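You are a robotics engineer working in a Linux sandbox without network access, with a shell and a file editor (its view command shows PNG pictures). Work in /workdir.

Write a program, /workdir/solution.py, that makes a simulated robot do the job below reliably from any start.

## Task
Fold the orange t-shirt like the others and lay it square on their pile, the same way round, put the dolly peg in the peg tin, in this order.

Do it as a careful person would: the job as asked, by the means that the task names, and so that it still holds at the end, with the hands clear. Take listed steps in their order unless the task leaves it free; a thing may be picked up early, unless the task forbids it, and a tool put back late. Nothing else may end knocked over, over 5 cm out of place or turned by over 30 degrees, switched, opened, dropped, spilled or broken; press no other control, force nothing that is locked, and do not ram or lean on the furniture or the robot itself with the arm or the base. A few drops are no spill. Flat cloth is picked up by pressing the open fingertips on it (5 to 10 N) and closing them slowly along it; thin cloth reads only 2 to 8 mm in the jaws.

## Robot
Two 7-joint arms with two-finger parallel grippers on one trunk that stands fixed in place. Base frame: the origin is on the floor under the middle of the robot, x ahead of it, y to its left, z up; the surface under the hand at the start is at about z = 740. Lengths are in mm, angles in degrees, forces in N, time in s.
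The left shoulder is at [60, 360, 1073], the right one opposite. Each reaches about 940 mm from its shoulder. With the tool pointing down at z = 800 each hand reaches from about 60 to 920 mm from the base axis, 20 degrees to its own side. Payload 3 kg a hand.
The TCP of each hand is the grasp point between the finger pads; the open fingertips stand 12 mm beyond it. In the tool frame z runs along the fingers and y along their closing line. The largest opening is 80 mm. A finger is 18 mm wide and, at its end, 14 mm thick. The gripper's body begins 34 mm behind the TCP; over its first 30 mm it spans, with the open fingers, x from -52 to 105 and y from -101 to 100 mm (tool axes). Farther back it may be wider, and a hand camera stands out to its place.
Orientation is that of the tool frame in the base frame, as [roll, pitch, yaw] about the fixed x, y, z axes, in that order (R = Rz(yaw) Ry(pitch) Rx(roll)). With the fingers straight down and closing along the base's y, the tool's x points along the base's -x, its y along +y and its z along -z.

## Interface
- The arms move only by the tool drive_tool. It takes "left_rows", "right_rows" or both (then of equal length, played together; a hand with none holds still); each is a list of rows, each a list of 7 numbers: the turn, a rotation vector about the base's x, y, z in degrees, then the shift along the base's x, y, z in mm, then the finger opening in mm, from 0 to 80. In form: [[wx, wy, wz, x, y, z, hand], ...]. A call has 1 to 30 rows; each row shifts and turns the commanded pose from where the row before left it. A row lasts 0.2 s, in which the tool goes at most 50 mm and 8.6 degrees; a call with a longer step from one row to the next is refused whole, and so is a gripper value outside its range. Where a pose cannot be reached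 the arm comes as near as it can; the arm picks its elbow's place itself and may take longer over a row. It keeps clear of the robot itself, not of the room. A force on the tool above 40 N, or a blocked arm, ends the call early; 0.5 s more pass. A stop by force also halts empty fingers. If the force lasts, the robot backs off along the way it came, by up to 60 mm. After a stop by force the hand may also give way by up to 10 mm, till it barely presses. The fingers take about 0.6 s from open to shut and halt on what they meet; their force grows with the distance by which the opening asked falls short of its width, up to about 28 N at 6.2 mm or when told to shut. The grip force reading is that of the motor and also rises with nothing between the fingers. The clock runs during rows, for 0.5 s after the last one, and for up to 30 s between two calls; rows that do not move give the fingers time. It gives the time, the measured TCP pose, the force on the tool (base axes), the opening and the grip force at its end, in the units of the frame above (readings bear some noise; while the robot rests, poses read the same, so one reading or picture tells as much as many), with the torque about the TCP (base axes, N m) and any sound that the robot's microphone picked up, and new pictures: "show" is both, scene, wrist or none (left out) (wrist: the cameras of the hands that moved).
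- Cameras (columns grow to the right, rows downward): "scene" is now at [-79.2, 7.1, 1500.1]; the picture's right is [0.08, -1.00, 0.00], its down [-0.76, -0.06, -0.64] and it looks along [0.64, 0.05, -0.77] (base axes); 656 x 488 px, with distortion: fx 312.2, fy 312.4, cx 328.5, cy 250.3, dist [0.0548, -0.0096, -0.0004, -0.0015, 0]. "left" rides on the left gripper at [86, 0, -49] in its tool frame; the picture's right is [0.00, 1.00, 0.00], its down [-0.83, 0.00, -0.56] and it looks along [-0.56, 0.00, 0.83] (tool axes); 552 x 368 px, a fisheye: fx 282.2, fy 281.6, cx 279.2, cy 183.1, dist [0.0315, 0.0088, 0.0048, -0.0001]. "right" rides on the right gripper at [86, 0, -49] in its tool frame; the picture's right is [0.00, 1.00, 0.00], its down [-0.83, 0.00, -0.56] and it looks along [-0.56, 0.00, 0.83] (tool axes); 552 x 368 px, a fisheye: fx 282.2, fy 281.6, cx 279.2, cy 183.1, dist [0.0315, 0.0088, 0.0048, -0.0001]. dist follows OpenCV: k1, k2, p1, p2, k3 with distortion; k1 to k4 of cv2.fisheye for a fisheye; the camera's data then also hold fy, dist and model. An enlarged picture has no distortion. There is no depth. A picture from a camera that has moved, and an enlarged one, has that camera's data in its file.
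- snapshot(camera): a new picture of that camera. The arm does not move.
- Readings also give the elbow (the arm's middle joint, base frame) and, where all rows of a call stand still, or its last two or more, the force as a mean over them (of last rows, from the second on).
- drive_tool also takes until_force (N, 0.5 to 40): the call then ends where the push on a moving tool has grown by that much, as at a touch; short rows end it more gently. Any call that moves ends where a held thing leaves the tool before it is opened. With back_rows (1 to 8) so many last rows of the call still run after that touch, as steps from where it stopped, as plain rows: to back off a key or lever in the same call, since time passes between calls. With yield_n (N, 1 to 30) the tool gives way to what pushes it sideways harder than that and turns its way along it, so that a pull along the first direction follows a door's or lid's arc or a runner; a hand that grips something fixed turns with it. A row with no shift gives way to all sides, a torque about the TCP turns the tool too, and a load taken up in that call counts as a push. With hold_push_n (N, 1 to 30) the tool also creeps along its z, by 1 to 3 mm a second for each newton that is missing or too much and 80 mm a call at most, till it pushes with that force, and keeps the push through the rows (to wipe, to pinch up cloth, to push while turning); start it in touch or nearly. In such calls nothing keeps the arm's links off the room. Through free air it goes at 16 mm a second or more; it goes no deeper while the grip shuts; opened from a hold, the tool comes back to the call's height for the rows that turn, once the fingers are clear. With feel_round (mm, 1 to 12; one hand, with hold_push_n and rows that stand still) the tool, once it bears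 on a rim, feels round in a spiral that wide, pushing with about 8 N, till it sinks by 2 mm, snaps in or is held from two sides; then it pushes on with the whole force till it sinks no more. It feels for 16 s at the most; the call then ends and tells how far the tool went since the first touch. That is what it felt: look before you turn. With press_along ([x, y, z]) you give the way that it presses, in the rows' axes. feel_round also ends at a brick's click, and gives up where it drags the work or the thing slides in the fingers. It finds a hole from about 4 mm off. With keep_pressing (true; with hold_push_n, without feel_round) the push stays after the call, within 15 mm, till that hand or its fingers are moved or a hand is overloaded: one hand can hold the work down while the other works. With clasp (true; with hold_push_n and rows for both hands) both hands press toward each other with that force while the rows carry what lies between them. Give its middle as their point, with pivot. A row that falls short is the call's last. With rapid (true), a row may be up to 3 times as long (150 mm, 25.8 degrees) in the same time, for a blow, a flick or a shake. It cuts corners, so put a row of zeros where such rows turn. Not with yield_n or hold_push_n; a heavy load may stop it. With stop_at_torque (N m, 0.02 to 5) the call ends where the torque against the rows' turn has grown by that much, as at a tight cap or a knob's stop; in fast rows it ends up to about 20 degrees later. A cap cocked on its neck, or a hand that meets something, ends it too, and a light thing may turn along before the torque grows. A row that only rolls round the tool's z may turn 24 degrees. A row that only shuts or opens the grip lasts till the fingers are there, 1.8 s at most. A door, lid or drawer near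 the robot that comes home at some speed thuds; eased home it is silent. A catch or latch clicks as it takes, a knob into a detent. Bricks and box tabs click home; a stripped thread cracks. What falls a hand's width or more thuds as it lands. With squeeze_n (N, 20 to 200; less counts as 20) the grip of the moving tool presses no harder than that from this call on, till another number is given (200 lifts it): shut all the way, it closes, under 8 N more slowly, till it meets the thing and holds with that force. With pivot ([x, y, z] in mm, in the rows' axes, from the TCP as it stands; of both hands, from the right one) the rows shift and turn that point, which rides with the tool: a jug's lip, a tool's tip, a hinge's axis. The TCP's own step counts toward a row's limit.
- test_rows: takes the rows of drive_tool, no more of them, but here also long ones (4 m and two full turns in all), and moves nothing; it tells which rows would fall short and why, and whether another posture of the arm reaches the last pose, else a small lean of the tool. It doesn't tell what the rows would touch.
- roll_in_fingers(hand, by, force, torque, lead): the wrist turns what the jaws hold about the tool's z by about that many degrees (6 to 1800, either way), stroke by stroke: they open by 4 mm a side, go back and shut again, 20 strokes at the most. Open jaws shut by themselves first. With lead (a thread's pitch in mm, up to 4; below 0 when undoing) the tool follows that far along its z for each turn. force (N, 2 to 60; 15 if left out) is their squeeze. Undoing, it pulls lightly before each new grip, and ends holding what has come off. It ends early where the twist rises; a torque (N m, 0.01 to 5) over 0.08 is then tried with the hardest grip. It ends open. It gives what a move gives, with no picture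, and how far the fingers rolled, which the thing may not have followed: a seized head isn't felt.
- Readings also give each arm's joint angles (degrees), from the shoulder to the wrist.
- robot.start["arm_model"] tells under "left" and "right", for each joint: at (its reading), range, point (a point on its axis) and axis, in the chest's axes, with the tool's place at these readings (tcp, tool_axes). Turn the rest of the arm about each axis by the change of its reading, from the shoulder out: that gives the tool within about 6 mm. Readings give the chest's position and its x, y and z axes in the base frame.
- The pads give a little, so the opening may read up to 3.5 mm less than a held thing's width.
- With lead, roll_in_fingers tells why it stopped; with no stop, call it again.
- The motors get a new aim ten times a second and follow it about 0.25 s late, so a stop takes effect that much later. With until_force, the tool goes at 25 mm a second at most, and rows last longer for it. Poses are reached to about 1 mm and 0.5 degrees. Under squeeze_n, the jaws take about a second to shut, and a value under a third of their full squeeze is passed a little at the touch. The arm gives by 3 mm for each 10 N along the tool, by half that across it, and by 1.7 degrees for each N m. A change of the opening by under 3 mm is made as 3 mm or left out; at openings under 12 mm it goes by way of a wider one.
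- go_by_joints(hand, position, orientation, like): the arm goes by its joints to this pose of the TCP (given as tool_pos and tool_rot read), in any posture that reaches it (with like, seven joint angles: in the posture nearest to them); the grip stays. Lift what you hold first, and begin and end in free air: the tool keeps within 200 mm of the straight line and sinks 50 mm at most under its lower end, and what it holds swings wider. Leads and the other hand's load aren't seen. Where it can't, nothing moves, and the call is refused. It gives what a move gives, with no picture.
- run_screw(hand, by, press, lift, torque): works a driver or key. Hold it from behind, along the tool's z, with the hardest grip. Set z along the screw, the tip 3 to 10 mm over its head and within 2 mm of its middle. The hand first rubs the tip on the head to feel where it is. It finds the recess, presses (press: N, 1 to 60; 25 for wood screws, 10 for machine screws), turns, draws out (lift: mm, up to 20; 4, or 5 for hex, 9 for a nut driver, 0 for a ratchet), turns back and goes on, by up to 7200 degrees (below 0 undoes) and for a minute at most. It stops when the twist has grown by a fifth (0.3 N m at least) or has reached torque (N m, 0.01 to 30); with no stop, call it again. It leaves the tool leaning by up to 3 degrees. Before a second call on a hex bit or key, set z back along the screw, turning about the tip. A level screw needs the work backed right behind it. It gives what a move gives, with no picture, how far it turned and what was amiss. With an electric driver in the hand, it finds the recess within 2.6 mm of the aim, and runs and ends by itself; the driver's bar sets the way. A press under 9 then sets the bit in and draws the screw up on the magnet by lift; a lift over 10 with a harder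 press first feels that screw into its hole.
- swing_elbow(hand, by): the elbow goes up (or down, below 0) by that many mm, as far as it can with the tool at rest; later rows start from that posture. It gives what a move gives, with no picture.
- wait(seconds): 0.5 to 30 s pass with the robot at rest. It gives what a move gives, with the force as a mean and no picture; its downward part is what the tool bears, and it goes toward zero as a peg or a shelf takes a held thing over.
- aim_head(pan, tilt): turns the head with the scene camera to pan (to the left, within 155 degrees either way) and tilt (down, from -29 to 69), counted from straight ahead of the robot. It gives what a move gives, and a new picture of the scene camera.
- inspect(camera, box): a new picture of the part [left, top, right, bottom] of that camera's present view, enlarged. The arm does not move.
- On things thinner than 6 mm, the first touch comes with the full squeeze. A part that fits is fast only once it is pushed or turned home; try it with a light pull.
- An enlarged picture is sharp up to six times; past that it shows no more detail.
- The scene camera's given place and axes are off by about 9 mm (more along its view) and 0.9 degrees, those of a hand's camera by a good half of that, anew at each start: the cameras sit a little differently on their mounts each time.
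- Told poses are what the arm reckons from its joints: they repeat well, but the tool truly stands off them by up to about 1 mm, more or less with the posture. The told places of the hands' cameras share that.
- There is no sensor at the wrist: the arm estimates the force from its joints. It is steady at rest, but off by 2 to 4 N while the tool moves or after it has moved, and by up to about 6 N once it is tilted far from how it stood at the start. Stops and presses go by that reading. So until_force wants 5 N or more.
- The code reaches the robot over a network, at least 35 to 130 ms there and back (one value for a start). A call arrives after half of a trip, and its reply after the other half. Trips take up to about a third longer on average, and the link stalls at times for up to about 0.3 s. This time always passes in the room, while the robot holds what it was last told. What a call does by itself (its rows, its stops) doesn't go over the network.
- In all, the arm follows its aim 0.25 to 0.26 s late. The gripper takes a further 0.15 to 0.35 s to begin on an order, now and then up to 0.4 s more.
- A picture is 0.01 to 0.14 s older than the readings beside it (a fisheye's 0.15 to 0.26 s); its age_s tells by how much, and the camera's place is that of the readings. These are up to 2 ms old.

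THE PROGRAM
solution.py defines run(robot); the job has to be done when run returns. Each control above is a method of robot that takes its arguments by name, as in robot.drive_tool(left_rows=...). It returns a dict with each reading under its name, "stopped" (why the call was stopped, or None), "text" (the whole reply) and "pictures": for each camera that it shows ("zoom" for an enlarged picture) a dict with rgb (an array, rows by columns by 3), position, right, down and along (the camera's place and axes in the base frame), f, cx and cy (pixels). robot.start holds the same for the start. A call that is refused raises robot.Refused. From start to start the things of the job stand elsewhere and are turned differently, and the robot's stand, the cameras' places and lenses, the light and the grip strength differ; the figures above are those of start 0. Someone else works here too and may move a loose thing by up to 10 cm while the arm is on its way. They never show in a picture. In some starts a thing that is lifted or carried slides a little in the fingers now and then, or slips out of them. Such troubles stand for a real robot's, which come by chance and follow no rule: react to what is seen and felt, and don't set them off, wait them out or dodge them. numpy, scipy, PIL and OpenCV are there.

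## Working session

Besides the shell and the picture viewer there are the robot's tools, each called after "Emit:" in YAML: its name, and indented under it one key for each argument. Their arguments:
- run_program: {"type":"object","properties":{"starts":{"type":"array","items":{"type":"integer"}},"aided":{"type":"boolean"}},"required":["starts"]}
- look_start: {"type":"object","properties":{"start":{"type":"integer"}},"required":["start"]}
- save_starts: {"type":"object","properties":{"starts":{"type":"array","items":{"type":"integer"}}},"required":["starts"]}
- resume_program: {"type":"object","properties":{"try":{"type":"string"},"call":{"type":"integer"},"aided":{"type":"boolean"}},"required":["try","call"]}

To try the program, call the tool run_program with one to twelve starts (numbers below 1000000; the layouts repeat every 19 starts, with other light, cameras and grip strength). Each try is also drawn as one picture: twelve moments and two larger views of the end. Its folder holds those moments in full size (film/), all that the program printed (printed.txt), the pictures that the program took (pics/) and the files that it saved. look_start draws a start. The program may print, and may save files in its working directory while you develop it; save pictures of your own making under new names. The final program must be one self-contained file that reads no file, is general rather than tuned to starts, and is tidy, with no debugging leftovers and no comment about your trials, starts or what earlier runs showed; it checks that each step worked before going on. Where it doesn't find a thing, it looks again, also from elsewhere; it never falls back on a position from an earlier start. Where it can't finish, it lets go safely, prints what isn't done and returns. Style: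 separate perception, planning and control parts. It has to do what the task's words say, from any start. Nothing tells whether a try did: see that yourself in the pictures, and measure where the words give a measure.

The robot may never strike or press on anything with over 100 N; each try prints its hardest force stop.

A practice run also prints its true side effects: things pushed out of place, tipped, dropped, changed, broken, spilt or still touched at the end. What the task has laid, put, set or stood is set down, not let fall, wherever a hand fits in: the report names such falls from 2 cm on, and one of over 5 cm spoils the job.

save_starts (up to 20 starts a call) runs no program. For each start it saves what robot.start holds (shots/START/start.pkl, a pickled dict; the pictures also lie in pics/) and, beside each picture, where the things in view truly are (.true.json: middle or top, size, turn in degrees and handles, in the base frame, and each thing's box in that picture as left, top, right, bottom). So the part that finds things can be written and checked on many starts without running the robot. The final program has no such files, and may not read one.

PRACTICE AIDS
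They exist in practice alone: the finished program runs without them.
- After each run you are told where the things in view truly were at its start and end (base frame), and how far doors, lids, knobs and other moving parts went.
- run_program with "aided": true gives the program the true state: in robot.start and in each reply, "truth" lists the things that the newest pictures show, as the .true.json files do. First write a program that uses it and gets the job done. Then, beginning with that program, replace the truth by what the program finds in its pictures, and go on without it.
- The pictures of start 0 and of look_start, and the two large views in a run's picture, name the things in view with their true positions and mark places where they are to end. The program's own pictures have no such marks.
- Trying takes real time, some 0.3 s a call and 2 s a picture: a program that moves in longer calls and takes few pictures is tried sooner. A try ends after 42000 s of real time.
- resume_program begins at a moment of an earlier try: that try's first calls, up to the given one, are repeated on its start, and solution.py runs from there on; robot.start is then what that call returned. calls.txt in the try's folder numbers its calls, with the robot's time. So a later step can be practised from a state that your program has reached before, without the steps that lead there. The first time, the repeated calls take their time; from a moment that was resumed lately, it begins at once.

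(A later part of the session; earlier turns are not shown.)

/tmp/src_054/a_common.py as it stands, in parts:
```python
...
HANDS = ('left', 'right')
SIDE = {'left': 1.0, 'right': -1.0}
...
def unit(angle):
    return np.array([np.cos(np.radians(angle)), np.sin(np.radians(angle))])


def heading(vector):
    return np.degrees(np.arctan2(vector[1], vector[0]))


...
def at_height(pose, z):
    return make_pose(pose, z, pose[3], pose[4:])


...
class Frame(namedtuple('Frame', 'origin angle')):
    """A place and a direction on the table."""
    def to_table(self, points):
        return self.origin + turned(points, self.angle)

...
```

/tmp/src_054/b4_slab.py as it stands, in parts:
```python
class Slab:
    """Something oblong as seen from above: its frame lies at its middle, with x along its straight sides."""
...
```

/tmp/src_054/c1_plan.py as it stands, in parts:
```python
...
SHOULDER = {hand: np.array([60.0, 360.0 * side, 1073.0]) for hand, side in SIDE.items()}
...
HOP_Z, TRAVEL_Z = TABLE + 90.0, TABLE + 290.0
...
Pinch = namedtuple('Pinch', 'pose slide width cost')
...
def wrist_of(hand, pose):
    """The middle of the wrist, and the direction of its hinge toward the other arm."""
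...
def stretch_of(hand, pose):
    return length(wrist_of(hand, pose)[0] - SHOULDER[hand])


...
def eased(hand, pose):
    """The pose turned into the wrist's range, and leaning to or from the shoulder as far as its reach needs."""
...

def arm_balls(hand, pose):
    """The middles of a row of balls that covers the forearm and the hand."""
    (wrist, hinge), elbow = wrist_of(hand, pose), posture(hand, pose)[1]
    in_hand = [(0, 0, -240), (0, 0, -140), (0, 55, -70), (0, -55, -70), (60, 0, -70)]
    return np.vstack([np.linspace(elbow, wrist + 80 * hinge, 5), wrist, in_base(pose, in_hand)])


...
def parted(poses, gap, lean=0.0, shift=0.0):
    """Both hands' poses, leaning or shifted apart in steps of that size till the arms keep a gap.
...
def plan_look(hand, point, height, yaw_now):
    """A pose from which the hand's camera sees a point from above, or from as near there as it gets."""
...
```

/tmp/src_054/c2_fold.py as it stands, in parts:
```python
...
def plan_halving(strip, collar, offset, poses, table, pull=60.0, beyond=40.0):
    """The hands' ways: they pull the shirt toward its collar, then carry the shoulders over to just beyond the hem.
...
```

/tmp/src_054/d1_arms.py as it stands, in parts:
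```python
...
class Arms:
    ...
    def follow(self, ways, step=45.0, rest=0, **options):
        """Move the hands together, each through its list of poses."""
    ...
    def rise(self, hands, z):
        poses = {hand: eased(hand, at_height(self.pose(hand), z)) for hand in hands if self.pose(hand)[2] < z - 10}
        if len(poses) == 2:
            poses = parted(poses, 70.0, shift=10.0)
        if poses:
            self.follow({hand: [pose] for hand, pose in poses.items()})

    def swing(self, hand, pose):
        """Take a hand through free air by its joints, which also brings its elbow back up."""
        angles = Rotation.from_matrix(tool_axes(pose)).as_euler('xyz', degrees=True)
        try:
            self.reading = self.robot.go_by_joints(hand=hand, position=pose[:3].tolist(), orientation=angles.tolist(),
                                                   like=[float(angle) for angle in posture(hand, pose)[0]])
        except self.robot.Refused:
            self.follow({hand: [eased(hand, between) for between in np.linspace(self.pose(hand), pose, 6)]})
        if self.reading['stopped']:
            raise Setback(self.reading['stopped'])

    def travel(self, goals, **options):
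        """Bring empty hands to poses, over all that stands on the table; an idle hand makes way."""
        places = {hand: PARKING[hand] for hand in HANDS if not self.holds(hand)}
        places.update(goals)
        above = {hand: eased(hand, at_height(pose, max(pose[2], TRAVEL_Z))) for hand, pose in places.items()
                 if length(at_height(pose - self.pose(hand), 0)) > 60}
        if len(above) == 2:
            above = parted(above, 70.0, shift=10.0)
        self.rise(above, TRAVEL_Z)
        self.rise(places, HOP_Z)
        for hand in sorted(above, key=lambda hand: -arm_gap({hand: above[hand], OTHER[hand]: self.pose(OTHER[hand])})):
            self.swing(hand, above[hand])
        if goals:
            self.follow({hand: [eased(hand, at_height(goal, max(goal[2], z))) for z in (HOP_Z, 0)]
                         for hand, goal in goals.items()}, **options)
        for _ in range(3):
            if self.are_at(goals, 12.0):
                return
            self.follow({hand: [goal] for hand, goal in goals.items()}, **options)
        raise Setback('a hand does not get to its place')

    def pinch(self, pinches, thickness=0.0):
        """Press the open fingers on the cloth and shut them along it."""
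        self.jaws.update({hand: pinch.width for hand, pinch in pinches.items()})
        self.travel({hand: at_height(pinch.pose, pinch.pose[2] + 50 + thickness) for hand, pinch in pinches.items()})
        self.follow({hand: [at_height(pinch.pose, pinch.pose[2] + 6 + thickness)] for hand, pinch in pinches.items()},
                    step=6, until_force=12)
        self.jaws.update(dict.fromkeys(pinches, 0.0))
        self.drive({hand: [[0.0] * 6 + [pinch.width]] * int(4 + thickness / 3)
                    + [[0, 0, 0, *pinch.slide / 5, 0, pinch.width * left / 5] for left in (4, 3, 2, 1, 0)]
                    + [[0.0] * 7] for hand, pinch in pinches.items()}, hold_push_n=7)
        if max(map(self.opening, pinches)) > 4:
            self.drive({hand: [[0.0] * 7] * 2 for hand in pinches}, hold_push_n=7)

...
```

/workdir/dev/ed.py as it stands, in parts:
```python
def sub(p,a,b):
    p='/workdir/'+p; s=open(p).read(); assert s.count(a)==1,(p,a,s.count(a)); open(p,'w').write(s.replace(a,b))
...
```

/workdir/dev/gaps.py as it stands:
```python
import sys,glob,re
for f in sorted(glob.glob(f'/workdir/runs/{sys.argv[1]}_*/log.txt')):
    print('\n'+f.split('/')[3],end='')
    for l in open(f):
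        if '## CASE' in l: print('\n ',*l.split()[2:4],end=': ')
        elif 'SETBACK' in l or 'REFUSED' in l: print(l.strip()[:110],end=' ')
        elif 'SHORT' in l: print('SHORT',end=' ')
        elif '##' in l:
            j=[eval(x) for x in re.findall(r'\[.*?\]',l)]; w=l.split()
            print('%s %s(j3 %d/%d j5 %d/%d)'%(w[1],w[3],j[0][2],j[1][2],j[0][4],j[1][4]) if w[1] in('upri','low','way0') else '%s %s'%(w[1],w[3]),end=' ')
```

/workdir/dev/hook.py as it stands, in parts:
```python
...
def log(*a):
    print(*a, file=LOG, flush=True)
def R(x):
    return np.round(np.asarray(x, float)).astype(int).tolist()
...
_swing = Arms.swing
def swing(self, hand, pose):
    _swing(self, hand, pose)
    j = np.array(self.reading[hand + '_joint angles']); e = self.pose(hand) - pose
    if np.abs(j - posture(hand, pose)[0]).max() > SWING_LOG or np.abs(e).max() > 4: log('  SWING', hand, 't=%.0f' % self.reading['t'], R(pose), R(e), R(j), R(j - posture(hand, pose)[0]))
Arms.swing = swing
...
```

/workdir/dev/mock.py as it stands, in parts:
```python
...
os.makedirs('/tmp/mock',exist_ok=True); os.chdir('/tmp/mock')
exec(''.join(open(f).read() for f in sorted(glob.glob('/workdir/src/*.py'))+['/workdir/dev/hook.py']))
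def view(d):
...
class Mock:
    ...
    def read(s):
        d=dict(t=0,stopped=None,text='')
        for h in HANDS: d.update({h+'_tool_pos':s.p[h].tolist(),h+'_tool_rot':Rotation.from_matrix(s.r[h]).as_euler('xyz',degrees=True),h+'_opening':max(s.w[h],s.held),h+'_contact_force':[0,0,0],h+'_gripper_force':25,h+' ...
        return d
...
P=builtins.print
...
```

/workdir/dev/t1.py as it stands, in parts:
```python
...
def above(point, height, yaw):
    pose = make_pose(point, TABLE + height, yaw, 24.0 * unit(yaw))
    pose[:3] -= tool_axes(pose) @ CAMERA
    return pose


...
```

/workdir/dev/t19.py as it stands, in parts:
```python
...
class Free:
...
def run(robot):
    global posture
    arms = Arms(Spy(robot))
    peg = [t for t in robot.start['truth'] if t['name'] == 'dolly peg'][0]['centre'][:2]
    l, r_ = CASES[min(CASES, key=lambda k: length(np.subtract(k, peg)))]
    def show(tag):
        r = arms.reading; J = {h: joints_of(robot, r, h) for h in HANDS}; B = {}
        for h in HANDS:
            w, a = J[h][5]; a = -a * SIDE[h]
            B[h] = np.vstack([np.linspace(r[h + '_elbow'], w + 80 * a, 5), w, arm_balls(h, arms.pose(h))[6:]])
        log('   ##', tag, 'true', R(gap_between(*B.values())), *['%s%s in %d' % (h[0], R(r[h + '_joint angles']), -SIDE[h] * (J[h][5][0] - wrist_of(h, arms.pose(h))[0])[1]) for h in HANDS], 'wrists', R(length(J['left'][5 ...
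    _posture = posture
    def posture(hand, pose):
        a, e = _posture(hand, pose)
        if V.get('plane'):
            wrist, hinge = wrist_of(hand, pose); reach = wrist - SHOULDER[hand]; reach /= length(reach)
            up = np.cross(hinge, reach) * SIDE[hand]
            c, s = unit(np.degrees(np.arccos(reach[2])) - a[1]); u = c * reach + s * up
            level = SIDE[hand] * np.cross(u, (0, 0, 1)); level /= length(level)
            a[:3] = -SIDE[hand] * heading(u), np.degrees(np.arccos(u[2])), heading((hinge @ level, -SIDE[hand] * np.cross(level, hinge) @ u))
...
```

```bash
cd /workdir; python dev/gaps.py 059; grep -h "SWING\|CASE" runs/059_start329/log.txt | cut -c1-170
```

```text
059_start326
  0 0: over 47 low 51(j3 -5/-3 j5 -4/46) way0 59(j3 -3/-11 j5 -3/30) way1 59 way2 56 way3 35 
  20 1: upri 11(j3 12/15 j5 -13/-10) over 46 low 44(j3 5/29 j5 -20/19) way0 59(j3 6/27 j5 -20/16) way1 58 way2 56 way3 34 
  0 2: over 37 low 41(j3 -6/48 j5 -1/-29) way0 60(j3 -4/59 j5 0/-23) way1 59 way2 57 way3 53 
  70 0: over 40 low 36(j3 25/36 j5 -49/8) way0 58(j3 28/38 j5 -51/9) way1 59 way2 56 way3 38 
059_start328
  0 0: over 42 low 61(j3 0/-8 j5 -12/81) way0 54(j3 5/-18 j5 -9/41) way1 49 way2 35 way3 23 
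  20 1: upri 63(j3 16/15 j5 -15/-7) over 39 low 42(j3 2/42 j5 -24/56) way0 54(j3 7/26 j5 -22/32) way1 45 way2 29 way3 28 
  0 2: over 60 low 61(j3 0/38 j5 -9/-28) way0 63(j3 5/65 j5 -7/-21) way1 64 way2 57 way3 50 
  70 0: over 37 low 35(j3 16/46 j5 -62/46) way0 51(j3 22/32 j5 -57/30) way1 48 way2 27 way3 29 
059_start329
  0 0: over 5 low 13(j3 28/9 j5 0/79) way0 54(j3 48/14 j5 -2/100) way1 43 way2 53 way3 36 
  20 1: upri 109(j3 14/15 j5 -11/-12) over 38 low 40(j3 28/26 j5 3/2) way0 53(j3 48/40 j5 1/-1) way1 54 way2 54 way3 37 
  0 2: over 37 low 28(j3 23/140 j5 -31/95) way0 53(j3 44/140 j5 -32/103) way1 54 way2 52 way3 40 
  70 0: over 10 low 8(j3 31/28 j5 27/17) way0 54(j3 52/46 j5 27/14) way1 54 way2 54 way3 40 
059_start331
  0 0: over 10 low 13(j3 -4/6 j5 -13/62) way0 23(j3 4/5 j5 -11/58) way1 29 way2 32 way3 23 
  20 1: upri 89(j3 15/12 j5 -12/-9) over 37 low 38(j3 -4/34 j5 -26/15) way0 65(j3 0/50 j5 -24/18) way1 52 way2 50 way3 42 
  0 2: REFUSED go_by_joints it found no way there; nothing moved over 14 low 11(j3 142/140 j5 84/83) way0 23(j3 141/136 j5 87/76) way1 23 way2 10 SHORT SHORT way3 -3 
  70 0: over 32 low 32(j3 16/33 j5 -70/20) way0 41(j3 18/45 j5 -70/24) way1 46 way2 47 way3 43 
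059_start332
  0 0: over 41 low 43(j3 -130/40 j5 -116/59) way0 47(j3 -115/52 j5 -57/45) way1 50 way2 52 way3 37 
  20 1: upri 80(j3 16/16 j5 -1/-11) over 32 low 44(j3 25/2 j5 129/-14) way0 47(j3 59/5 j5 140/-11) SHORT way1 46 way2 53 SHORT SHORT way3 50 
  0 2: SHORT SHORT over 6 low 11(j3 28/141 j5 -10/107) way0 10(j3 63/140 j5 -16/122) way1 20 way2 53 way3 27 
  70 0: over 32 low 38(j3 60/7 j5 46/-3) way0 46(j3 38/13 j5 39/-3) way1 47 way2 52 way3 37 ## CASE 0 0 [442, 65, 752, -89, -4, 18] [431, -35, 752, 91, -4, -18]
  SWING right t=4 [676, -32, 1180, -60, 12, -21] [1, -1, 0, 0, 0, 0] [10, 31, 17, 62, 16, 90, 85] [-9, 0, 17, 0, 16, -1, 5]
  SWING left t=5 [300, 600, 1060, -45, 0, 0] [0, 0, 0, 0, 0, 0] [-44, -37, 0, 155, 0, 62, -90] [0, 0, 0, 0, 0, 0, 0]
  SWING right t=11 [431, -55, 1030, 91, -4, -18] [0, 0, 0, 0, 0, 0] [46, -14, -9, 145, 17, 36, -66] [12, 0, -9, -1, 17, 1, -9]
  SWING left t=14 [446, 85, 1030, -89, -4, 18] [0, 0, 0, 0, 0, 0] [44, -15, -11, 146, 17, 37, -68] [15, -1, -11, 0, 17, 1, -8]
## CASE 20 1 [442, 65, 752, -89, -4, 18] [431, -35, 752, 91, -4, -18]
  SWING left t=29 [300, 600, 1060, -45, 0, 0] [0, 0, 0, 0, 0, 0] [-45, -37, 0, 155, 0, 62, -90] [0, 0, 0, 0, 0, 0, 0]
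  SWING right t=33 [676, -32, 1180, -60, 12, -21] [0, 0, 0, 0, 0, 0] [12, 31, 15, 62, 16, 91, 84] [-8, 0, 15, 0, 16, -1, 5]
  SWING right t=38 [431, -91, 1030, 91, 0, 0] [0, 0, 0, 0, 0, 0] [18, -13, 18, 139, 5, 54, -59] [2, -1, -2, 0, 5, 0, -4]
  SWING left t=41 [454, 121, 1030, -89, 0, 0] [0, -1, 0, 0, 0, 0] [14, -12, 17, 138, 4, 54, -61] [3, 0, -3, 0, 4, 0, -3]
## CASE 0 2 [442, 65, 752, -89, -4, 18] [431, -35, 752, 91, -4, -18]
  SWING left t=56 [300, 600, 1060, -45, 0, 0] [0, 0, 0, 0, 0, 0] [-45, -37, 0, 155, 0, 62, -90] [0, 0, 0, 0, 0, 0, 0]
  SWING right t=61 [676, -32, 1180, -60, 12, -21] [0, 0, 0, 0, 0, 0] [11, 31, 16, 62, 16, 90, 85] [-9, 0, 16, 0, 16, -1, 5]
  SWING right t=66 [431, -55, 1030, 91, -4, -18] [-1, 0, 0, 0, 0, 0] [-104, 18, 141, 146, 0, 34, -54] [-1, 0, 1, 0, 0, 0, 3]
  SWING left t=72 [446, 85, 1030, -89, -4, 18] [0, 0, 0, 0, 0, 0] [-106, 20, 139, 146, 0, 36, -56] [0, 0, 0, 0, 0, 0, 3]
## CASE 70 0 [442, 65, 752, -89, -4, 18] [431, -35, 752, 91, -4, -18]
  SWING left t=87 [300, 600, 1060, -45, 0, 0] [0, 0, 0, 0, 0, 0] [-45, -37, 0, 155, 0, 62, -90] [0, 0, 0, 0, 0, 0, 0]
  SWING right t=92 [676, -32, 1180, -60, 12, -21] [1, 1, 0, 0, 0, 0] [9, 32, 19, 62, 14, 90, 85] [-11, 1, 19, 0, 14, -2, 6]
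  SWING right t=97 [431, -55, 1030, 91, -4, -18] [0, 1, 0, 0, 0, 0] [0, -17, 37, 144, 35, 41, -79] [36, -3, -33, -2, 35, 6, -22]
  SWING left t=100 [446, 85, 1030, -89, -4, 18] [0, 0, 0, 0, 0, 0] [0, -17, 32, 144, 34, 42, -80] [41, -3, -38, -2, 34, 6, -20]
```

```bash
cd /workdir; cat > /tmp/edit.py <<'E'
exec(open('dev/ed.py').read())
sub('src/c1_plan.py','''def arm_balls(hand, pose):''','''def leaning_posture(hand, pose):
    """Roughly the joint angles with which the whole arm leans along with the hand."""
    (wrist, hinge), angles, side = wrist_of(hand, pose), posture(hand, pose)[0], SIDE[hand]
    reach = (wrist - SHOULDER[hand]) / stretch_of(hand, pose)
    upper = unit(np.degrees(np.arccos(reach[2])) - angles[1]) @ (reach, side * np.cross(hinge, reach))
    level = side * np.cross(upper, (0, 0, 1))
    twist = heading((hinge @ level, side * np.cross(hinge, level) @ upper))
    return [-side * heading(upper), np.degrees(np.arccos(upper[2])), twist, *angles[3:]]


def arm_balls(hand, pose):''')
sub('src/d1_arms.py','''    def swing(self, hand, pose):
        """Take a hand through free air by its joints, which also brings its elbow back up."""''','''    def swing(self, hand, pose, joints):
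        """Take a hand through free air by its joints, into the posture nearest to these angles."""''')
sub('src/d1_arms.py','for angle in posture(hand, pose)[0]])','for angle in joints])')
sub('src/d1_arms.py','self.swing(hand, above[hand])','self.swing(hand, above[hand], posture(hand, above[hand])[0])')
sub('src/d1_arms.py','''    def pinch(self, pinches, thickness=0.0):''','''    def close_in(self, pinches):
        """Bring the hands over two pinches that lie close together, with the elbows out to keep the wrists apart."""
        poses = {hand: eased(hand, at_height(pinch.pose, HOP_Z)) for hand, pinch in pinches.items()}
        self.travel(parted(poses, 90.0, shift=6.0))
        for hand in sorted(HANDS, key=lambda hand: -self.reading[hand + '_joint angles'][4]):
            self.swing(hand, poses[hand], leaning_posture(hand, poses[hand]))

    def pinch(self, pinches, thickness=0.0):''')
sub('dev/hook.py','''def swing(self, hand, pose):
    _swing(self, hand, pose)''','''def swing(self, hand, pose, joints):
    _swing(self, hand, pose, joints)''')
s=open('dev/hook.py').read().replace('j - posture(hand, pose)[0]','j - joints'); open('dev/hook.py','w').write(s)
s=open('dev/t19.py').read()
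s=s[:s.index("    _posture = posture")].replace("    global posture\n","")+'''    for close in (0, 1):
        log('## CASE', close, '-', l, r_)
        try:
            arms.jaws = dict.fromkeys(HANDS, 44.)
            G = {h: np.array(p, float) for h, p in zip(HANDS, (l, r_))}
            F = Frame((G['left'] + G['right'])[:2] / 2, l[3] + 90)
            arms.travel({'right': plan_look('right', F.to_table((210, 0)), 520, 30)})
            if close: arms.close_in({h: Pinch(p, 0, 0, 0) for h, p in G.items()}); show('upri ')
            arms.travel({h: at_height(p, 805) for h, p in G.items()}); show('over ')
            arms.follow({h: [at_height(p, 763)] for h, p in G.items()}, step=6); show('low  ')
            for h in HANDS if close else ():
                arms.rise([h], HOP_Z); show('re'); arms.follow({h: [at_height(G[h], 805)]}); arms.follow({h: [at_height(G[h], 763)]}, step=6)
            strip = Slab(F.to_table(np.concatenate([np.linspace(a, b, 200) for a, b in (((-20, 85), (410, 85)), ((410, 85), (410, -85)), ((410, -85), (-20, -85)), ((-20, -85), (-20, 85)))])), F.angle)
            W = plan_halving(strip, F.origin, 13, arms.poses(), Free())
            for k in range(7):
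                arms.follow({h: [W[h][k]] for h in HANDS}); show('way%d' % k)
        except Setback as e: log('## SETBACK', e)
    arms.travel({'right': plan_look('right', F.to_table((310, 0)), 440, 30)})
'''
open('dev/t20.py','w').write(s)
E
python /tmp/edit.py; sh dev/mk.sh dev/t20.py; python - <<'E'
exec(open('/workdir/dev/mock.py').read())
for hand,pose in (('left',[442, 65, 805, -89, -4, 18]),('right',[442, -65, 805, 89, -4, -18]),('left',[312, 142, 830, -96, -2, 18]),('right',[400, -456, 830, 113, 3, -18]),('left',[351, -355, 830, -67, -11, 15]),('right',[347, -461, 830, 111, 3, -18]),('right',[347, -461, 830, 111, -4, 0])): P(R(leaning_posture(hand,np.array(pose,float))))
E
```

```text
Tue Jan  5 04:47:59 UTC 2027
[-3, 25, 35, 148, 0, -1, -56]
[-3, 25, 35, 148, 0, -1, -56]
[-53, 15, 83, 174, 0, -7, -62]
[-101, 15, 75, 159, 0, 28, -138]
[74, 50, -7, 85, 0, 27, 2]
[-128, 14, 97, 166, 0, 27, -140]
[176, 5, 164, 175, 0, 6, -131]
```

```bash
cd /workdir; cat > /tmp/edit.py <<'E'
exec(open('dev/ed.py').read())
sub('src/c1_plan.py','''leans along with the hand."""
    (wrist, hinge), angles, side = wrist_of(hand, pose), posture(hand, pose)[0], SIDE[hand]
''','''leans along with the hand; a drawn-in arm stays upright."""
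    (wrist, hinge), angles, side = wrist_of(hand, pose), posture(hand, pose)[0], SIDE[hand]
    if angles[1] < 6:
        return angles
''')
sub('src/d1_arms.py','''        for hand in sorted(HANDS, key=lambda hand: -self.reading[hand + '_joint angles'][4]):
            self.swing(hand, poses[hand], leaning_posture(hand, poses[hand]))''','''        for hand, pose in poses.items():
            self.swing(hand, pose, leaning_posture(hand, pose))''')
E
python /tmp/edit.py; sh dev/mk.sh dev/t20.py
```

```text
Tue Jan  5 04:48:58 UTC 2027
```

Emit:
run_program:
  starts: [326,328,329,330,331,332]
  aided: true

```text
start 326: the program ran to its end; ended at 78 s after 42 calls; force stops 0; side effects: none; picture: runs/060_start326/film.png
truly, at the start (base frame, mm): orange t-shirt middle [499.0, 87.0, 770.0], its own corners (two of the hem, then the upper outer ends) [[468.0, 99.0, 746.0], [461.0, 74.0, 746.0], [523.0, 0.0, 745.0], [397.0, 148.0, 745.0]], the middle of its top edge [508.0, 134.0, 745.0], 25% lying open; dolly peg middle [774.0, 2.0, 748.0], turned -132.0 degrees; peg tin top [745.0, -639.0, 744.0], turned -110.0 degrees; shallow laundry basket middle [488.0, 73.0, 765.0], turned -82.0 degrees; blue two-by-two brick middle [483.0, 301.0, 752.0], turned 87.0 degrees; clear blue two-by-two brick middle [486.0, 364.0, 752.0], turned -94.0 degrees; red two-by-four brick middle [545.0, 404.0, 752.0], turned 91.0 degrees; yellow two-by-two brick middle [366.0, 270.0, 752.0], turned 94.0 degrees; black two-by-two brick middle [482.0, 423.0, 752.0], turned 94.0 degrees; leaflet middle [774.0, 515.0, 873.0], turned -90.0 degrees; blue two-by-four brick middle [364.0, 346.0, 752.0], turned -91.0 degrees; yellow two-by-two brick middle [426.0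, 421.0, 752.0], turned -92.0 degrees
truly, at the end (base frame, mm): orange t-shirt middle [499.0, 87.0, 770.0], its own corners (two of the hem, then the upper outer ends) [[468.0, 99.0, 746.0], [461.0, 74.0, 746.0], [523.0, 0.0, 745.0], [397.0, 148.0, 745.0]], the middle of its top edge [508.0, 134.0, 745.0], 25% lying open; dolly peg middle [774.0, 2.0, 748.0], turned -132.0 degrees; peg tin top [745.0, -639.0, 744.0], turned -110.0 degrees; grey base plate middle [451.0, 577.0, 745.0], turned 90.0 degrees; yellow two-by-two brick middle [364.0, 421.0, 752.0], turned 86.0 degrees; yellow two-by-two brick middle [426.0, 421.0, 752.0], turned -92.0 degrees; black two-by-two brick middle [482.0, 423.0, 752.0], turned 94.0 degrees; blue two-by-four brick middle [364.0, 346.0, 752.0], turned -91.0 degrees; clear blue two-by-two brick middle [486.0, 364.0, 752.0], turned -94.0 degrees; red two-by-four brick middle [545.0, 404.0, 752.0], turned 91.0 degrees

start 328: the program ran to its end; ended at 74 s after 42 calls; force stops 0; side effects: none; picture: runs/060_start328/film.png
truly, at the start (base frame, mm): orange t-shirt middle [421.0, 205.0, 770.0], its own corners (two of the hem, then the upper outer ends) [[396.0, 225.0, 746.0], [382.0, 204.0, 746.0], [420.0, 115.0, 745.0], [343.0, 293.0, 745.0]], the middle of its top edge [444.0, 248.0, 745.0], 24% lying open; dolly peg middle [602.0, 137.0, 748.0], turned -119.0 degrees; peg tin top [629.0, -454.0, 744.0], turned -100.0 degrees; shallow laundry basket middle [407.0, 195.0, 765.0], turned -99.0 degrees; blue two-by-two brick middle [433.0, 451.0, 752.0], turned 87.0 degrees; yellow two-by-two brick middle [316.0, 420.0, 752.0], turned 94.0 degrees; clear blue two-by-two brick middle [436.0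, 514.0, 752.0], turned -94.0 degrees; blue two-by-four brick middle [314.0, 496.0, 752.0], turned -91.0 degrees; red two-by-four brick middle [495.0, 554.0, 752.0], turned 91.0 degrees; peg tin middle [629.0, -454.0, 755.0], turned -100.0 degrees; black two-by-two brick middle [432.0, 573.0, 752.0], turned 94.0 degrees; yellow two-by-two brick middle [376.0, 571.0, 752.0], turned -92.0 degrees; yellow two-by-two brick middle [314.0, 570.0, 752.0], turned 86.0 degrees
truly, at the end (base frame, mm): orange t-shirt middle [421.0, 205.0, 770.0], its own corners (two of the hem, then the upper outer ends) [[396.0, 225.0, 746.0], [382.0, 204.0, 746.0], [420.0, 115.0, 745.0], [343.0, 293.0, 745.0]], the middle of its top edge [444.0, 248.0, 745.0], 24% lying open; dolly peg middle [602.0, 137.0, 748.0], turned -119.0 degrees; peg tin top [629.0, -454.0, 744.0], turned -100.0 degrees; yellow two-by-two brick middle [314.0, 570.0, 752.0], turned 86.0 degrees; yellow two-by-two brick middle [376.0, 571.0, 752.0], turned -92.0 degrees; blue two-by-four brick middle [314.0, 496.0, 752.0], turned -91.0 degrees; black two-by-two brick middle [432.0, 573.0, 752.0], turned 94.0 degrees; clear blue two-by-two brick middle [436.0, 514.0, 752.0], turned -94.0 degrees; grey base plate middle [401.0, 727.0, 745.0], turned 90.0 degrees; yellow two-by-two brick middle [316.0, 420.0, 752.0], turned 94.0 degrees; blue two-by-two brick middle [433.0, 451.0, 752.0], turned 87.0 degrees; red two-by-four brick middle [495.0, 554.0, 752.0], turned 91.0 degrees

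start 329: the program ran to its end; ended at 88 s after 43 calls; force stops 0; side effects: none; picture: runs/060_start329/film.png
truly, at the start (base frame, mm): orange t-shirt middle [565.0, 412.0, 770.0], its own corners (two of the hem, then the upper outer ends) [[535.0, 426.0, 746.0], [527.0, 402.0, 746.0], [585.0, 324.0, 745.0], [468.0, 479.0, 745.0]], the middle of its top edge [577.0, 459.0, 745.0], 25% lying open; dolly peg middle [760.0, 419.0, 748.0], turned 105.0 degrees; peg tin top [856.0, -358.0, 744.0], turned -79.0 degrees; yellow two-by-two brick middle [464.0, 720.0, 752.0], turned 86.0 degrees; blue two-by-four brick middle [464.0, 646.0, 752.0], turned -91.0 degrees; yellow two-by-two brick middle [466.0, 569.0, 752.0], turned 94.0 degrees; yellow two-by-two brick middle [526.0, 721.0, 752.0], turned -92.0 degrees; black two-by-two brick middle [582.0, 723.0, 752.0], turned 94.0 degrees; clear blue two-by-two brick middle [586.0, 664.0, 752.0], turned -94.0 degrees; grey base plate middle [551.0, 877.0, 745.0], turned 90.0 degrees; blue two-by-two brick middle [583.0, 601.0, 752.0], turned 87.0 degrees
truly, at the end (base frame, mm): orange t-shirt middle [565.0, 412.0, 770.0], its own corners (two of the hem, then the upper outer ends) [[535.0, 426.0, 746.0], [527.0, 402.0, 746.0], [585.0, 324.0, 745.0], [468.0, 479.0, 745.0]], the middle of its top edge [577.0, 459.0, 745.0], 25% lying open; dolly peg middle [760.0, 419.0, 748.0], turned 105.0 degrees; peg tin top [856.0, -358.0, 744.0], turned -79.0 degrees; yellow two-by-two brick middle [466.0, 569.0, 752.0], turned 94.0 degrees; blue two-by-four brick middle [464.0, 646.0, 752.0], turned -91.0 degrees; yellow two-by-two brick middle [464.0, 720.0, 752.0], turned 86.0 degrees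; yellow two-by-two brick middle [526.0, 721.0, 752.0], turned -92.0 degrees; blue two-by-two brick middle [583.0, 601.0, 752.0], turned 87.0 degrees; clear blue two-by-two brick middle [586.0, 664.0, 752.0], turned -94.0 degrees; black two-by-two brick middle [582.0, 723.0, 752.0], turned 94.0 degrees; shallow laundry basket middle [553.0, 399.0, 765.0], turned -85.0 degrees

start 330: the program ran to its end; ended at 77 s after 42 calls; force stops 0; side effects: none; picture: runs/060_start330/film.png
truly, at the start (base frame, mm): orange t-shirt middle [542.0, 218.0, 770.0], its own corners (two of the hem, then the upper outer ends) [[512.0, 230.0, 746.0], [504.0, 205.0, 746.0], [566.0, 131.0, 745.0], [441.0, 280.0, 745.0]], the middle of its top edge [552.0, 265.0, 745.0], 25% lying open; dolly peg middle [803.0, 255.0, 748.0], turned -41.0 degrees; peg tin top [763.0, -512.0, 744.0], turned -63.0 degrees; shallow laundry basket middle [531.0, 204.0, 765.0], turned -82.0 degrees; yellow two-by-two brick middle [416.0, 419.0, 752.0], turned 94.0 degrees; blue two-by-two brick middle [533.0, 451.0, 752.0], turned 87.0 degrees; clear blue two-by-two brick middle [536.0, 514.0, 752.0], turned -94.0 degrees; blue two-by-four brick middle [414.0, 496.0, 752.0], turned -91.0 degrees; folded green t-shirt middle [495.0, -549.0, 771.0], turned -85.0 degrees
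truly, at the end (base frame, mm): orange t-shirt middle [542.0, 218.0, 770.0], its own corners (two of the hem, then the upper outer ends) [[512.0, 230.0, 746.0], [504.0, 205.0, 746.0], [566.0, 131.0, 745.0], [441.0, 280.0, 745.0]], the middle of its top edge [552.0, 265.0, 745.0], 25% lying open; dolly peg middle [803.0, 255.0, 748.0], turned -41.0 degrees; peg tin top [763.0, -512.0, 744.0], turned -63.0 degrees; yellow two-by-two brick middle [414.0, 570.0, 752.0], turned 86.0 degrees; blue two-by-four brick middle [414.0, 496.0, 752.0], turned -91.0 degrees; yellow two-by-two brick middle [476.0, 571.0, 752.0], turned -92.0 degrees; yellow two-by-two brick middle [416.0, 419.0, 752.0], turned 94.0 degrees; black two-by-two brick middle [532.0, 573.0, 752.0], turned 94.0 degrees; grey base plate middle [501.0, 727.0, 745.0], turned 90.0 degrees; clear blue two-by-two brick middle [536.0, 514.0, 752.0], turned -94.0 degrees; blue two-by-two brick middle [533.0, 451.0, 752.0], turned 87.0 degrees; red two-by-four brick middle [596.0, 554.0, 752.0], turned 91.0 degrees

start 331: the program ran to its end; ended at 87 s after 43 calls; force stops 0; side effects: none; picture: runs/060_start331/film.png
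truly, at the start (base frame, mm): orange t-shirt middle [494.0, 347.0, 770.0], its own corners (two of the hem, then the upper outer ends) [[461.0, 349.0, 746.0], [462.0, 323.0, 746.0], [545.0, 273.0, 745.0], [378.0, 373.0, 745.0]], the middle of its top edge [487.0, 395.0, 745.0], 25% lying open; dolly peg middle [754.0, 283.0, 748.0], turned -119.0 degrees; peg tin top [770.0, -360.0, 744.0], turned -61.0 degrees; shallow laundry basket middle [488.0, 330.0, 765.0], turned -63.0 degrees; blue two-by-two brick middle [483.0, 601.0, 752.0], turned 87.0 degrees; yellow two-by-two brick middle [366.0, 569.0, 752.0], turned 94.0 degrees; clear blue two-by-two brick middle [486.0, 664.0, 752.0], turned -94.0 degrees; red two-by-four brick middle [546.0, 704.0, 752.0], turned 91.0 degrees; blue two-by-four brick middle [364.0, 646.0, 752.0], turned -91.0 degrees; black two-by-two brick middle [482.0, 723.0, 752.0], turned 94.0 degrees; yellow two-by-two brick middle [426.0, 721.0, 752.0], turned -92.0 degrees; yellow two-by-two brick middle [364.0, 720.0, 752.0], turned 86.0 degrees; folded green t-shirt middle [446.0, -371.0, 771.0], turned -90.0 degrees
truly, at the end (base frame, mm): orange t-shirt middle [494.0, 347.0, 770.0], its own corners (two of the hem, then the upper outer ends) [[461.0, 349.0, 746.0], [462.0, 323.0, 746.0], [545.0, 273.0, 745.0], [378.0, 373.0, 745.0]], the middle of its top edge [487.0, 395.0, 745.0], 25% lying open; dolly peg middle [754.0, 283.0, 748.0], turned -119.0 degrees; peg tin top [770.0, -360.0, 744.0], turned -61.0 degrees; yellow two-by-two brick middle [366.0, 569.0, 752.0], turned 94.0 degrees; blue two-by-four brick middle [364.0, 646.0, 752.0], turned -91.0 degrees; yellow two-by-two brick middle [364.0, 720.0, 752.0], turned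 86.0 degrees; yellow two-by-two brick middle [426.0, 721.0, 752.0], turned -92.0 degrees; blue two-by-two brick middle [483.0, 601.0, 752.0], turned 87.0 degrees; clear blue two-by-two brick middle [486.0, 664.0, 752.0], turned -94.0 degrees; black two-by-two brick middle [482.0, 723.0, 752.0], turned 94.0 degrees; red two-by-four brick middle [546.0, 704.0, 752.0], turned 91.0 degrees; leaflet middle [986.0, -175.0, 873.0], turned 90.0 degrees; grey base plate middle [451.0, 877.0, 745.0], turned 90.0 degrees

start 332: the program ran to its end; ended at 91 s after 43 calls; force stops 0; side effects: none; picture: runs/060_start332/film.png
truly, at the start (base frame, mm): orange t-shirt middle [500.0, 490.0, 770.0], its own corners (two of the hem, then the upper outer ends) [[467.0, 490.0, 746.0], [469.0, 464.0, 746.0], [553.0, 417.0, 745.0], [383.0, 512.0, 745.0]], the middle of its top edge [492.0, 537.0, 745.0], 25% lying open; dolly peg middle [718.0, 358.0, 748.0], turned 101.0 degrees; peg tin top [659.0, -276.0, 744.0], turned -54.0 degrees; shallow laundry basket middle [494.0, 472.0, 765.0], turned -61.0 degrees; yellow two-by-two brick middle [316.0, 669.0, 752.0], turned 94.0 degrees; folded green t-shirt middle [393.0, -287.0, 771.0], turned -91.0 degrees; blue two-by-two brick middle [433.0, 701.0, 752.0], turned 87.0 degrees; folded red t-shirt middle [403.0, -285.0, 750.0], turned -94.0 degrees; peg tin middle [659.0, -276.0, 755.0], turned -54.0 degrees; blue two-by-four brick middle [314.0, 746.0, 752.0], turned -91.0 degrees
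truly, at the end (base frame, mm): orange t-shirt middle [500.0, 490.0, 770.0], its own corners (two of the hem, then the upper outer ends) [[467.0, 490.0, 746.0], [469.0, 464.0, 746.0], [553.0, 417.0, 745.0], [383.0, 512.0, 745.0]], the middle of its top edge [492.0, 537.0, 745.0], 25% lying open; dolly peg middle [718.0, 358.0, 748.0], turned 101.0 degrees; peg tin top [659.0, -276.0, 744.0], turned -54.0 degrees; yellow two-by-two brick middle [316.0, 669.0, 752.0], turned 94.0 degrees; blue two-by-four brick middle [314.0, 746.0, 752.0], turned -91.0 degrees; blue two-by-two brick middle [433.0, 701.0, 752.0], turned 87.0 degrees; clear blue two-by-two brick middle [436.0, 764.0, 752.0], turned -94.0 degrees; yellow two-by-two brick middle [314.0, 820.0, 752.0], turned 86.0 degrees; shallow laundry basket middle [494.0, 472.0, 765.0], turned -61.0 degrees; yellow two-by-two brick middle [376.0, 821.0, 752.0], turned -92.0 degrees; black two-by-two brick middle [432.0, 823.0, 752.0], turned 94.0 degrees; leaflet middle [936.0, -75.0, 873.0], turned 90.0 degrees; red two-by-four brick middle [496.0, 804.0, 752.0], turned 91.0 degrees
```

```bash
cd /workdir; python dev/gaps.py 060; echo; for s in 326 329 330 332; do sed -n '/CASE 1/,/upri/p' runs/060_start$s/log.txt | grep SWING | tail -2 | cut -c1-170; done
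```

```text
060_start326
  0 -: over 49 low 51(j3 -4/-4 j5 -4/46) way0 58(j3 -3/-12 j5 -4/31) way1 60 way2 53 way3 33 way4 16 way5 8 way6 12 
  1 -: upri 42(j3 -8/6 j5 2/31) over 48 low 51(j3 -8/8 j5 2/38) re 34 re 64 way0 60(j3 -6/1 j5 1/26) way1 59 way2 54 way3 36 way4 18 way5 14 way6 20 
060_start328
  0 -: over 42 low 59(j3 0/-8 j5 -11/80) way0 53(j3 5/-18 j5 -9/41) way1 49 way2 32 way3 22 way4 6 way5 5 way6 23 
  1 -: upri 35(j3 -1/-12 j5 0/47) over 42 low 59(j3 0/-5 j5 -1/81) re 35 re 52 way0 56(j3 5/-16 j5 1/41) way1 46 way2 32 way3 24 way4 4 way5 3 way6 21 
060_start329
  0 -: over 5 low 11(j3 28/9 j5 0/78) way0 52(j3 48/14 j5 -2/101) way1 44 way2 51 way3 36 way4 35 way5 31 way6 28 
  1 -: upri 39(j3 42/38 j5 -3/-2) over 38 low 38(j3 26/24 j5 -6/-5) re 53 re 54 way0 54(j3 46/38 j5 -10/-9) way1 55 way2 53 way3 40 way4 42 way5 41 way6 44 
060_start330
  0 -: over 39 low 51(j3 2/-6 j5 0/74) way0 61(j3 7/-8 j5 2/65) way1 60 way2 42 way3 18 way4 21 way5 12 way6 26 
  1 -: upri 34(j3 3/25 j5 -1/49) over 35 low 43(j3 2/30 j5 -2/58) re 16 re 55 way0 63(j3 8/31 j5 -1/57) way1 35 way2 25 way3 34 way4 31 way5 23 way6 20 
060_start331
  0 -: over 12 low 14(j3 -5/6 j5 -12/63) way0 23(j3 5/6 j5 -10/60) way1 31 way2 31 way3 23 way4 24 way5 33 way6 28 
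  1 -: upri 53(j3 -5/59 j5 -1/-3) over 55 low 53(j3 -4/34 j5 0/-11) re 46 re 66 way0 57(j3 5/48 j5 1/-11) way1 57 way2 52 way3 41 way4 45 way5 40 way6 34 
060_start332
  0 -: over 40 low 44(j3 -130/40 j5 -115/60) way0 47(j3 -113/52 j5 -66/46) way1 50 way2 52 way3 40 way4 30 way5 42 way6 39 
  1 -: REFUSED go_by_joints it found no way there; nothing moved upri 40(j3 -100/17 j5 -48/0) over 39 low 44(j3 -136/10 j5 -120/2) re 51 re 10 way0 37(j3 -46/17 j5 60/0) way1 52 way2 54 way3 41 way4 18 way5 31 way6 32 
  SWING left t=47 [351, -355, 830, -67, -11, 15] [1, 0, 0, 0, 0, 0] [75, 50, -8, 85, 2, 27, 2] [1, 0, -1, 0, 2, 0, 0]
  SWING right t=48 [400, -456, 830, 113, 3, -18] [0, 0, 0, 0, 0, 0] [-25, 3, 6, 157, 31, 32, -160] [0, -1, 6, -1, 31, 4, -22]
  SWING left t=54 [442, 65, 830, -89, -4, 18] [-1, 0, 0, 0, 0, 0] [-10, 21, 42, 149, -3, 3, -58] [-1, 0, 0, 0, -3, 0, -2]
  SWING right t=56 [431, -35, 830, 91, -4, -18] [0, 0, 0, 0, 0, 0] [-2, 22, 38, 147, -2, 3, -56] [-1, 0, 1, 0, -2, 1, -2]
  SWING left t=47 [385, -156, 830, -74, -9, 16] [0, 0, -1, 0, 0, 0] [54, 29, 3, 126, -1, 7, -16] [-1, 0, 1, 0, -1, 0, 0]
  SWING right t=49 [420, -266, 830, 106, 1, -18] [0, 0, 0, 0, 0, 0] [-11, 4, 25, 158, 49, 21, -138] [-16, -1, 25, -4, 49, 9, -37]
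  SWING left t=54 [312, 142, 830, -96, 7, 10] [0, 1, 0, 0, 0, 0] [119, -27, -100, 165, -48, 20, -31] [85, -27, -100, -3, -48, 8, 31]
  SWING right t=57 [290, 37, 830, 84, -6, -17] [0, 0, 0, 0, 0, 0] [41, 14, 17, 155, 0, -6, -27] [0, 0, 0, 0, 0, 0, -2]
```

```bash
cd /workdir; cat > /tmp/edit.py <<'E'
exec(open('dev/ed.py').read())
sub('src/c1_plan.py','''    if angles[1] < 6:
        return angles
''','')
sub('src/c1_plan.py','''twist, *angles[3:]]''','''twist, *angles[3:]] if abs(twist) < 105 else angles''')
E
python /tmp/edit.py; awk 'length>120' src/*.py; sed -i 's/for close in (0, 1):/for close in (1,):/' dev/t20.py; sh dev/mk.sh dev/t20.py
```

```text
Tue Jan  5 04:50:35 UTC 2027
```

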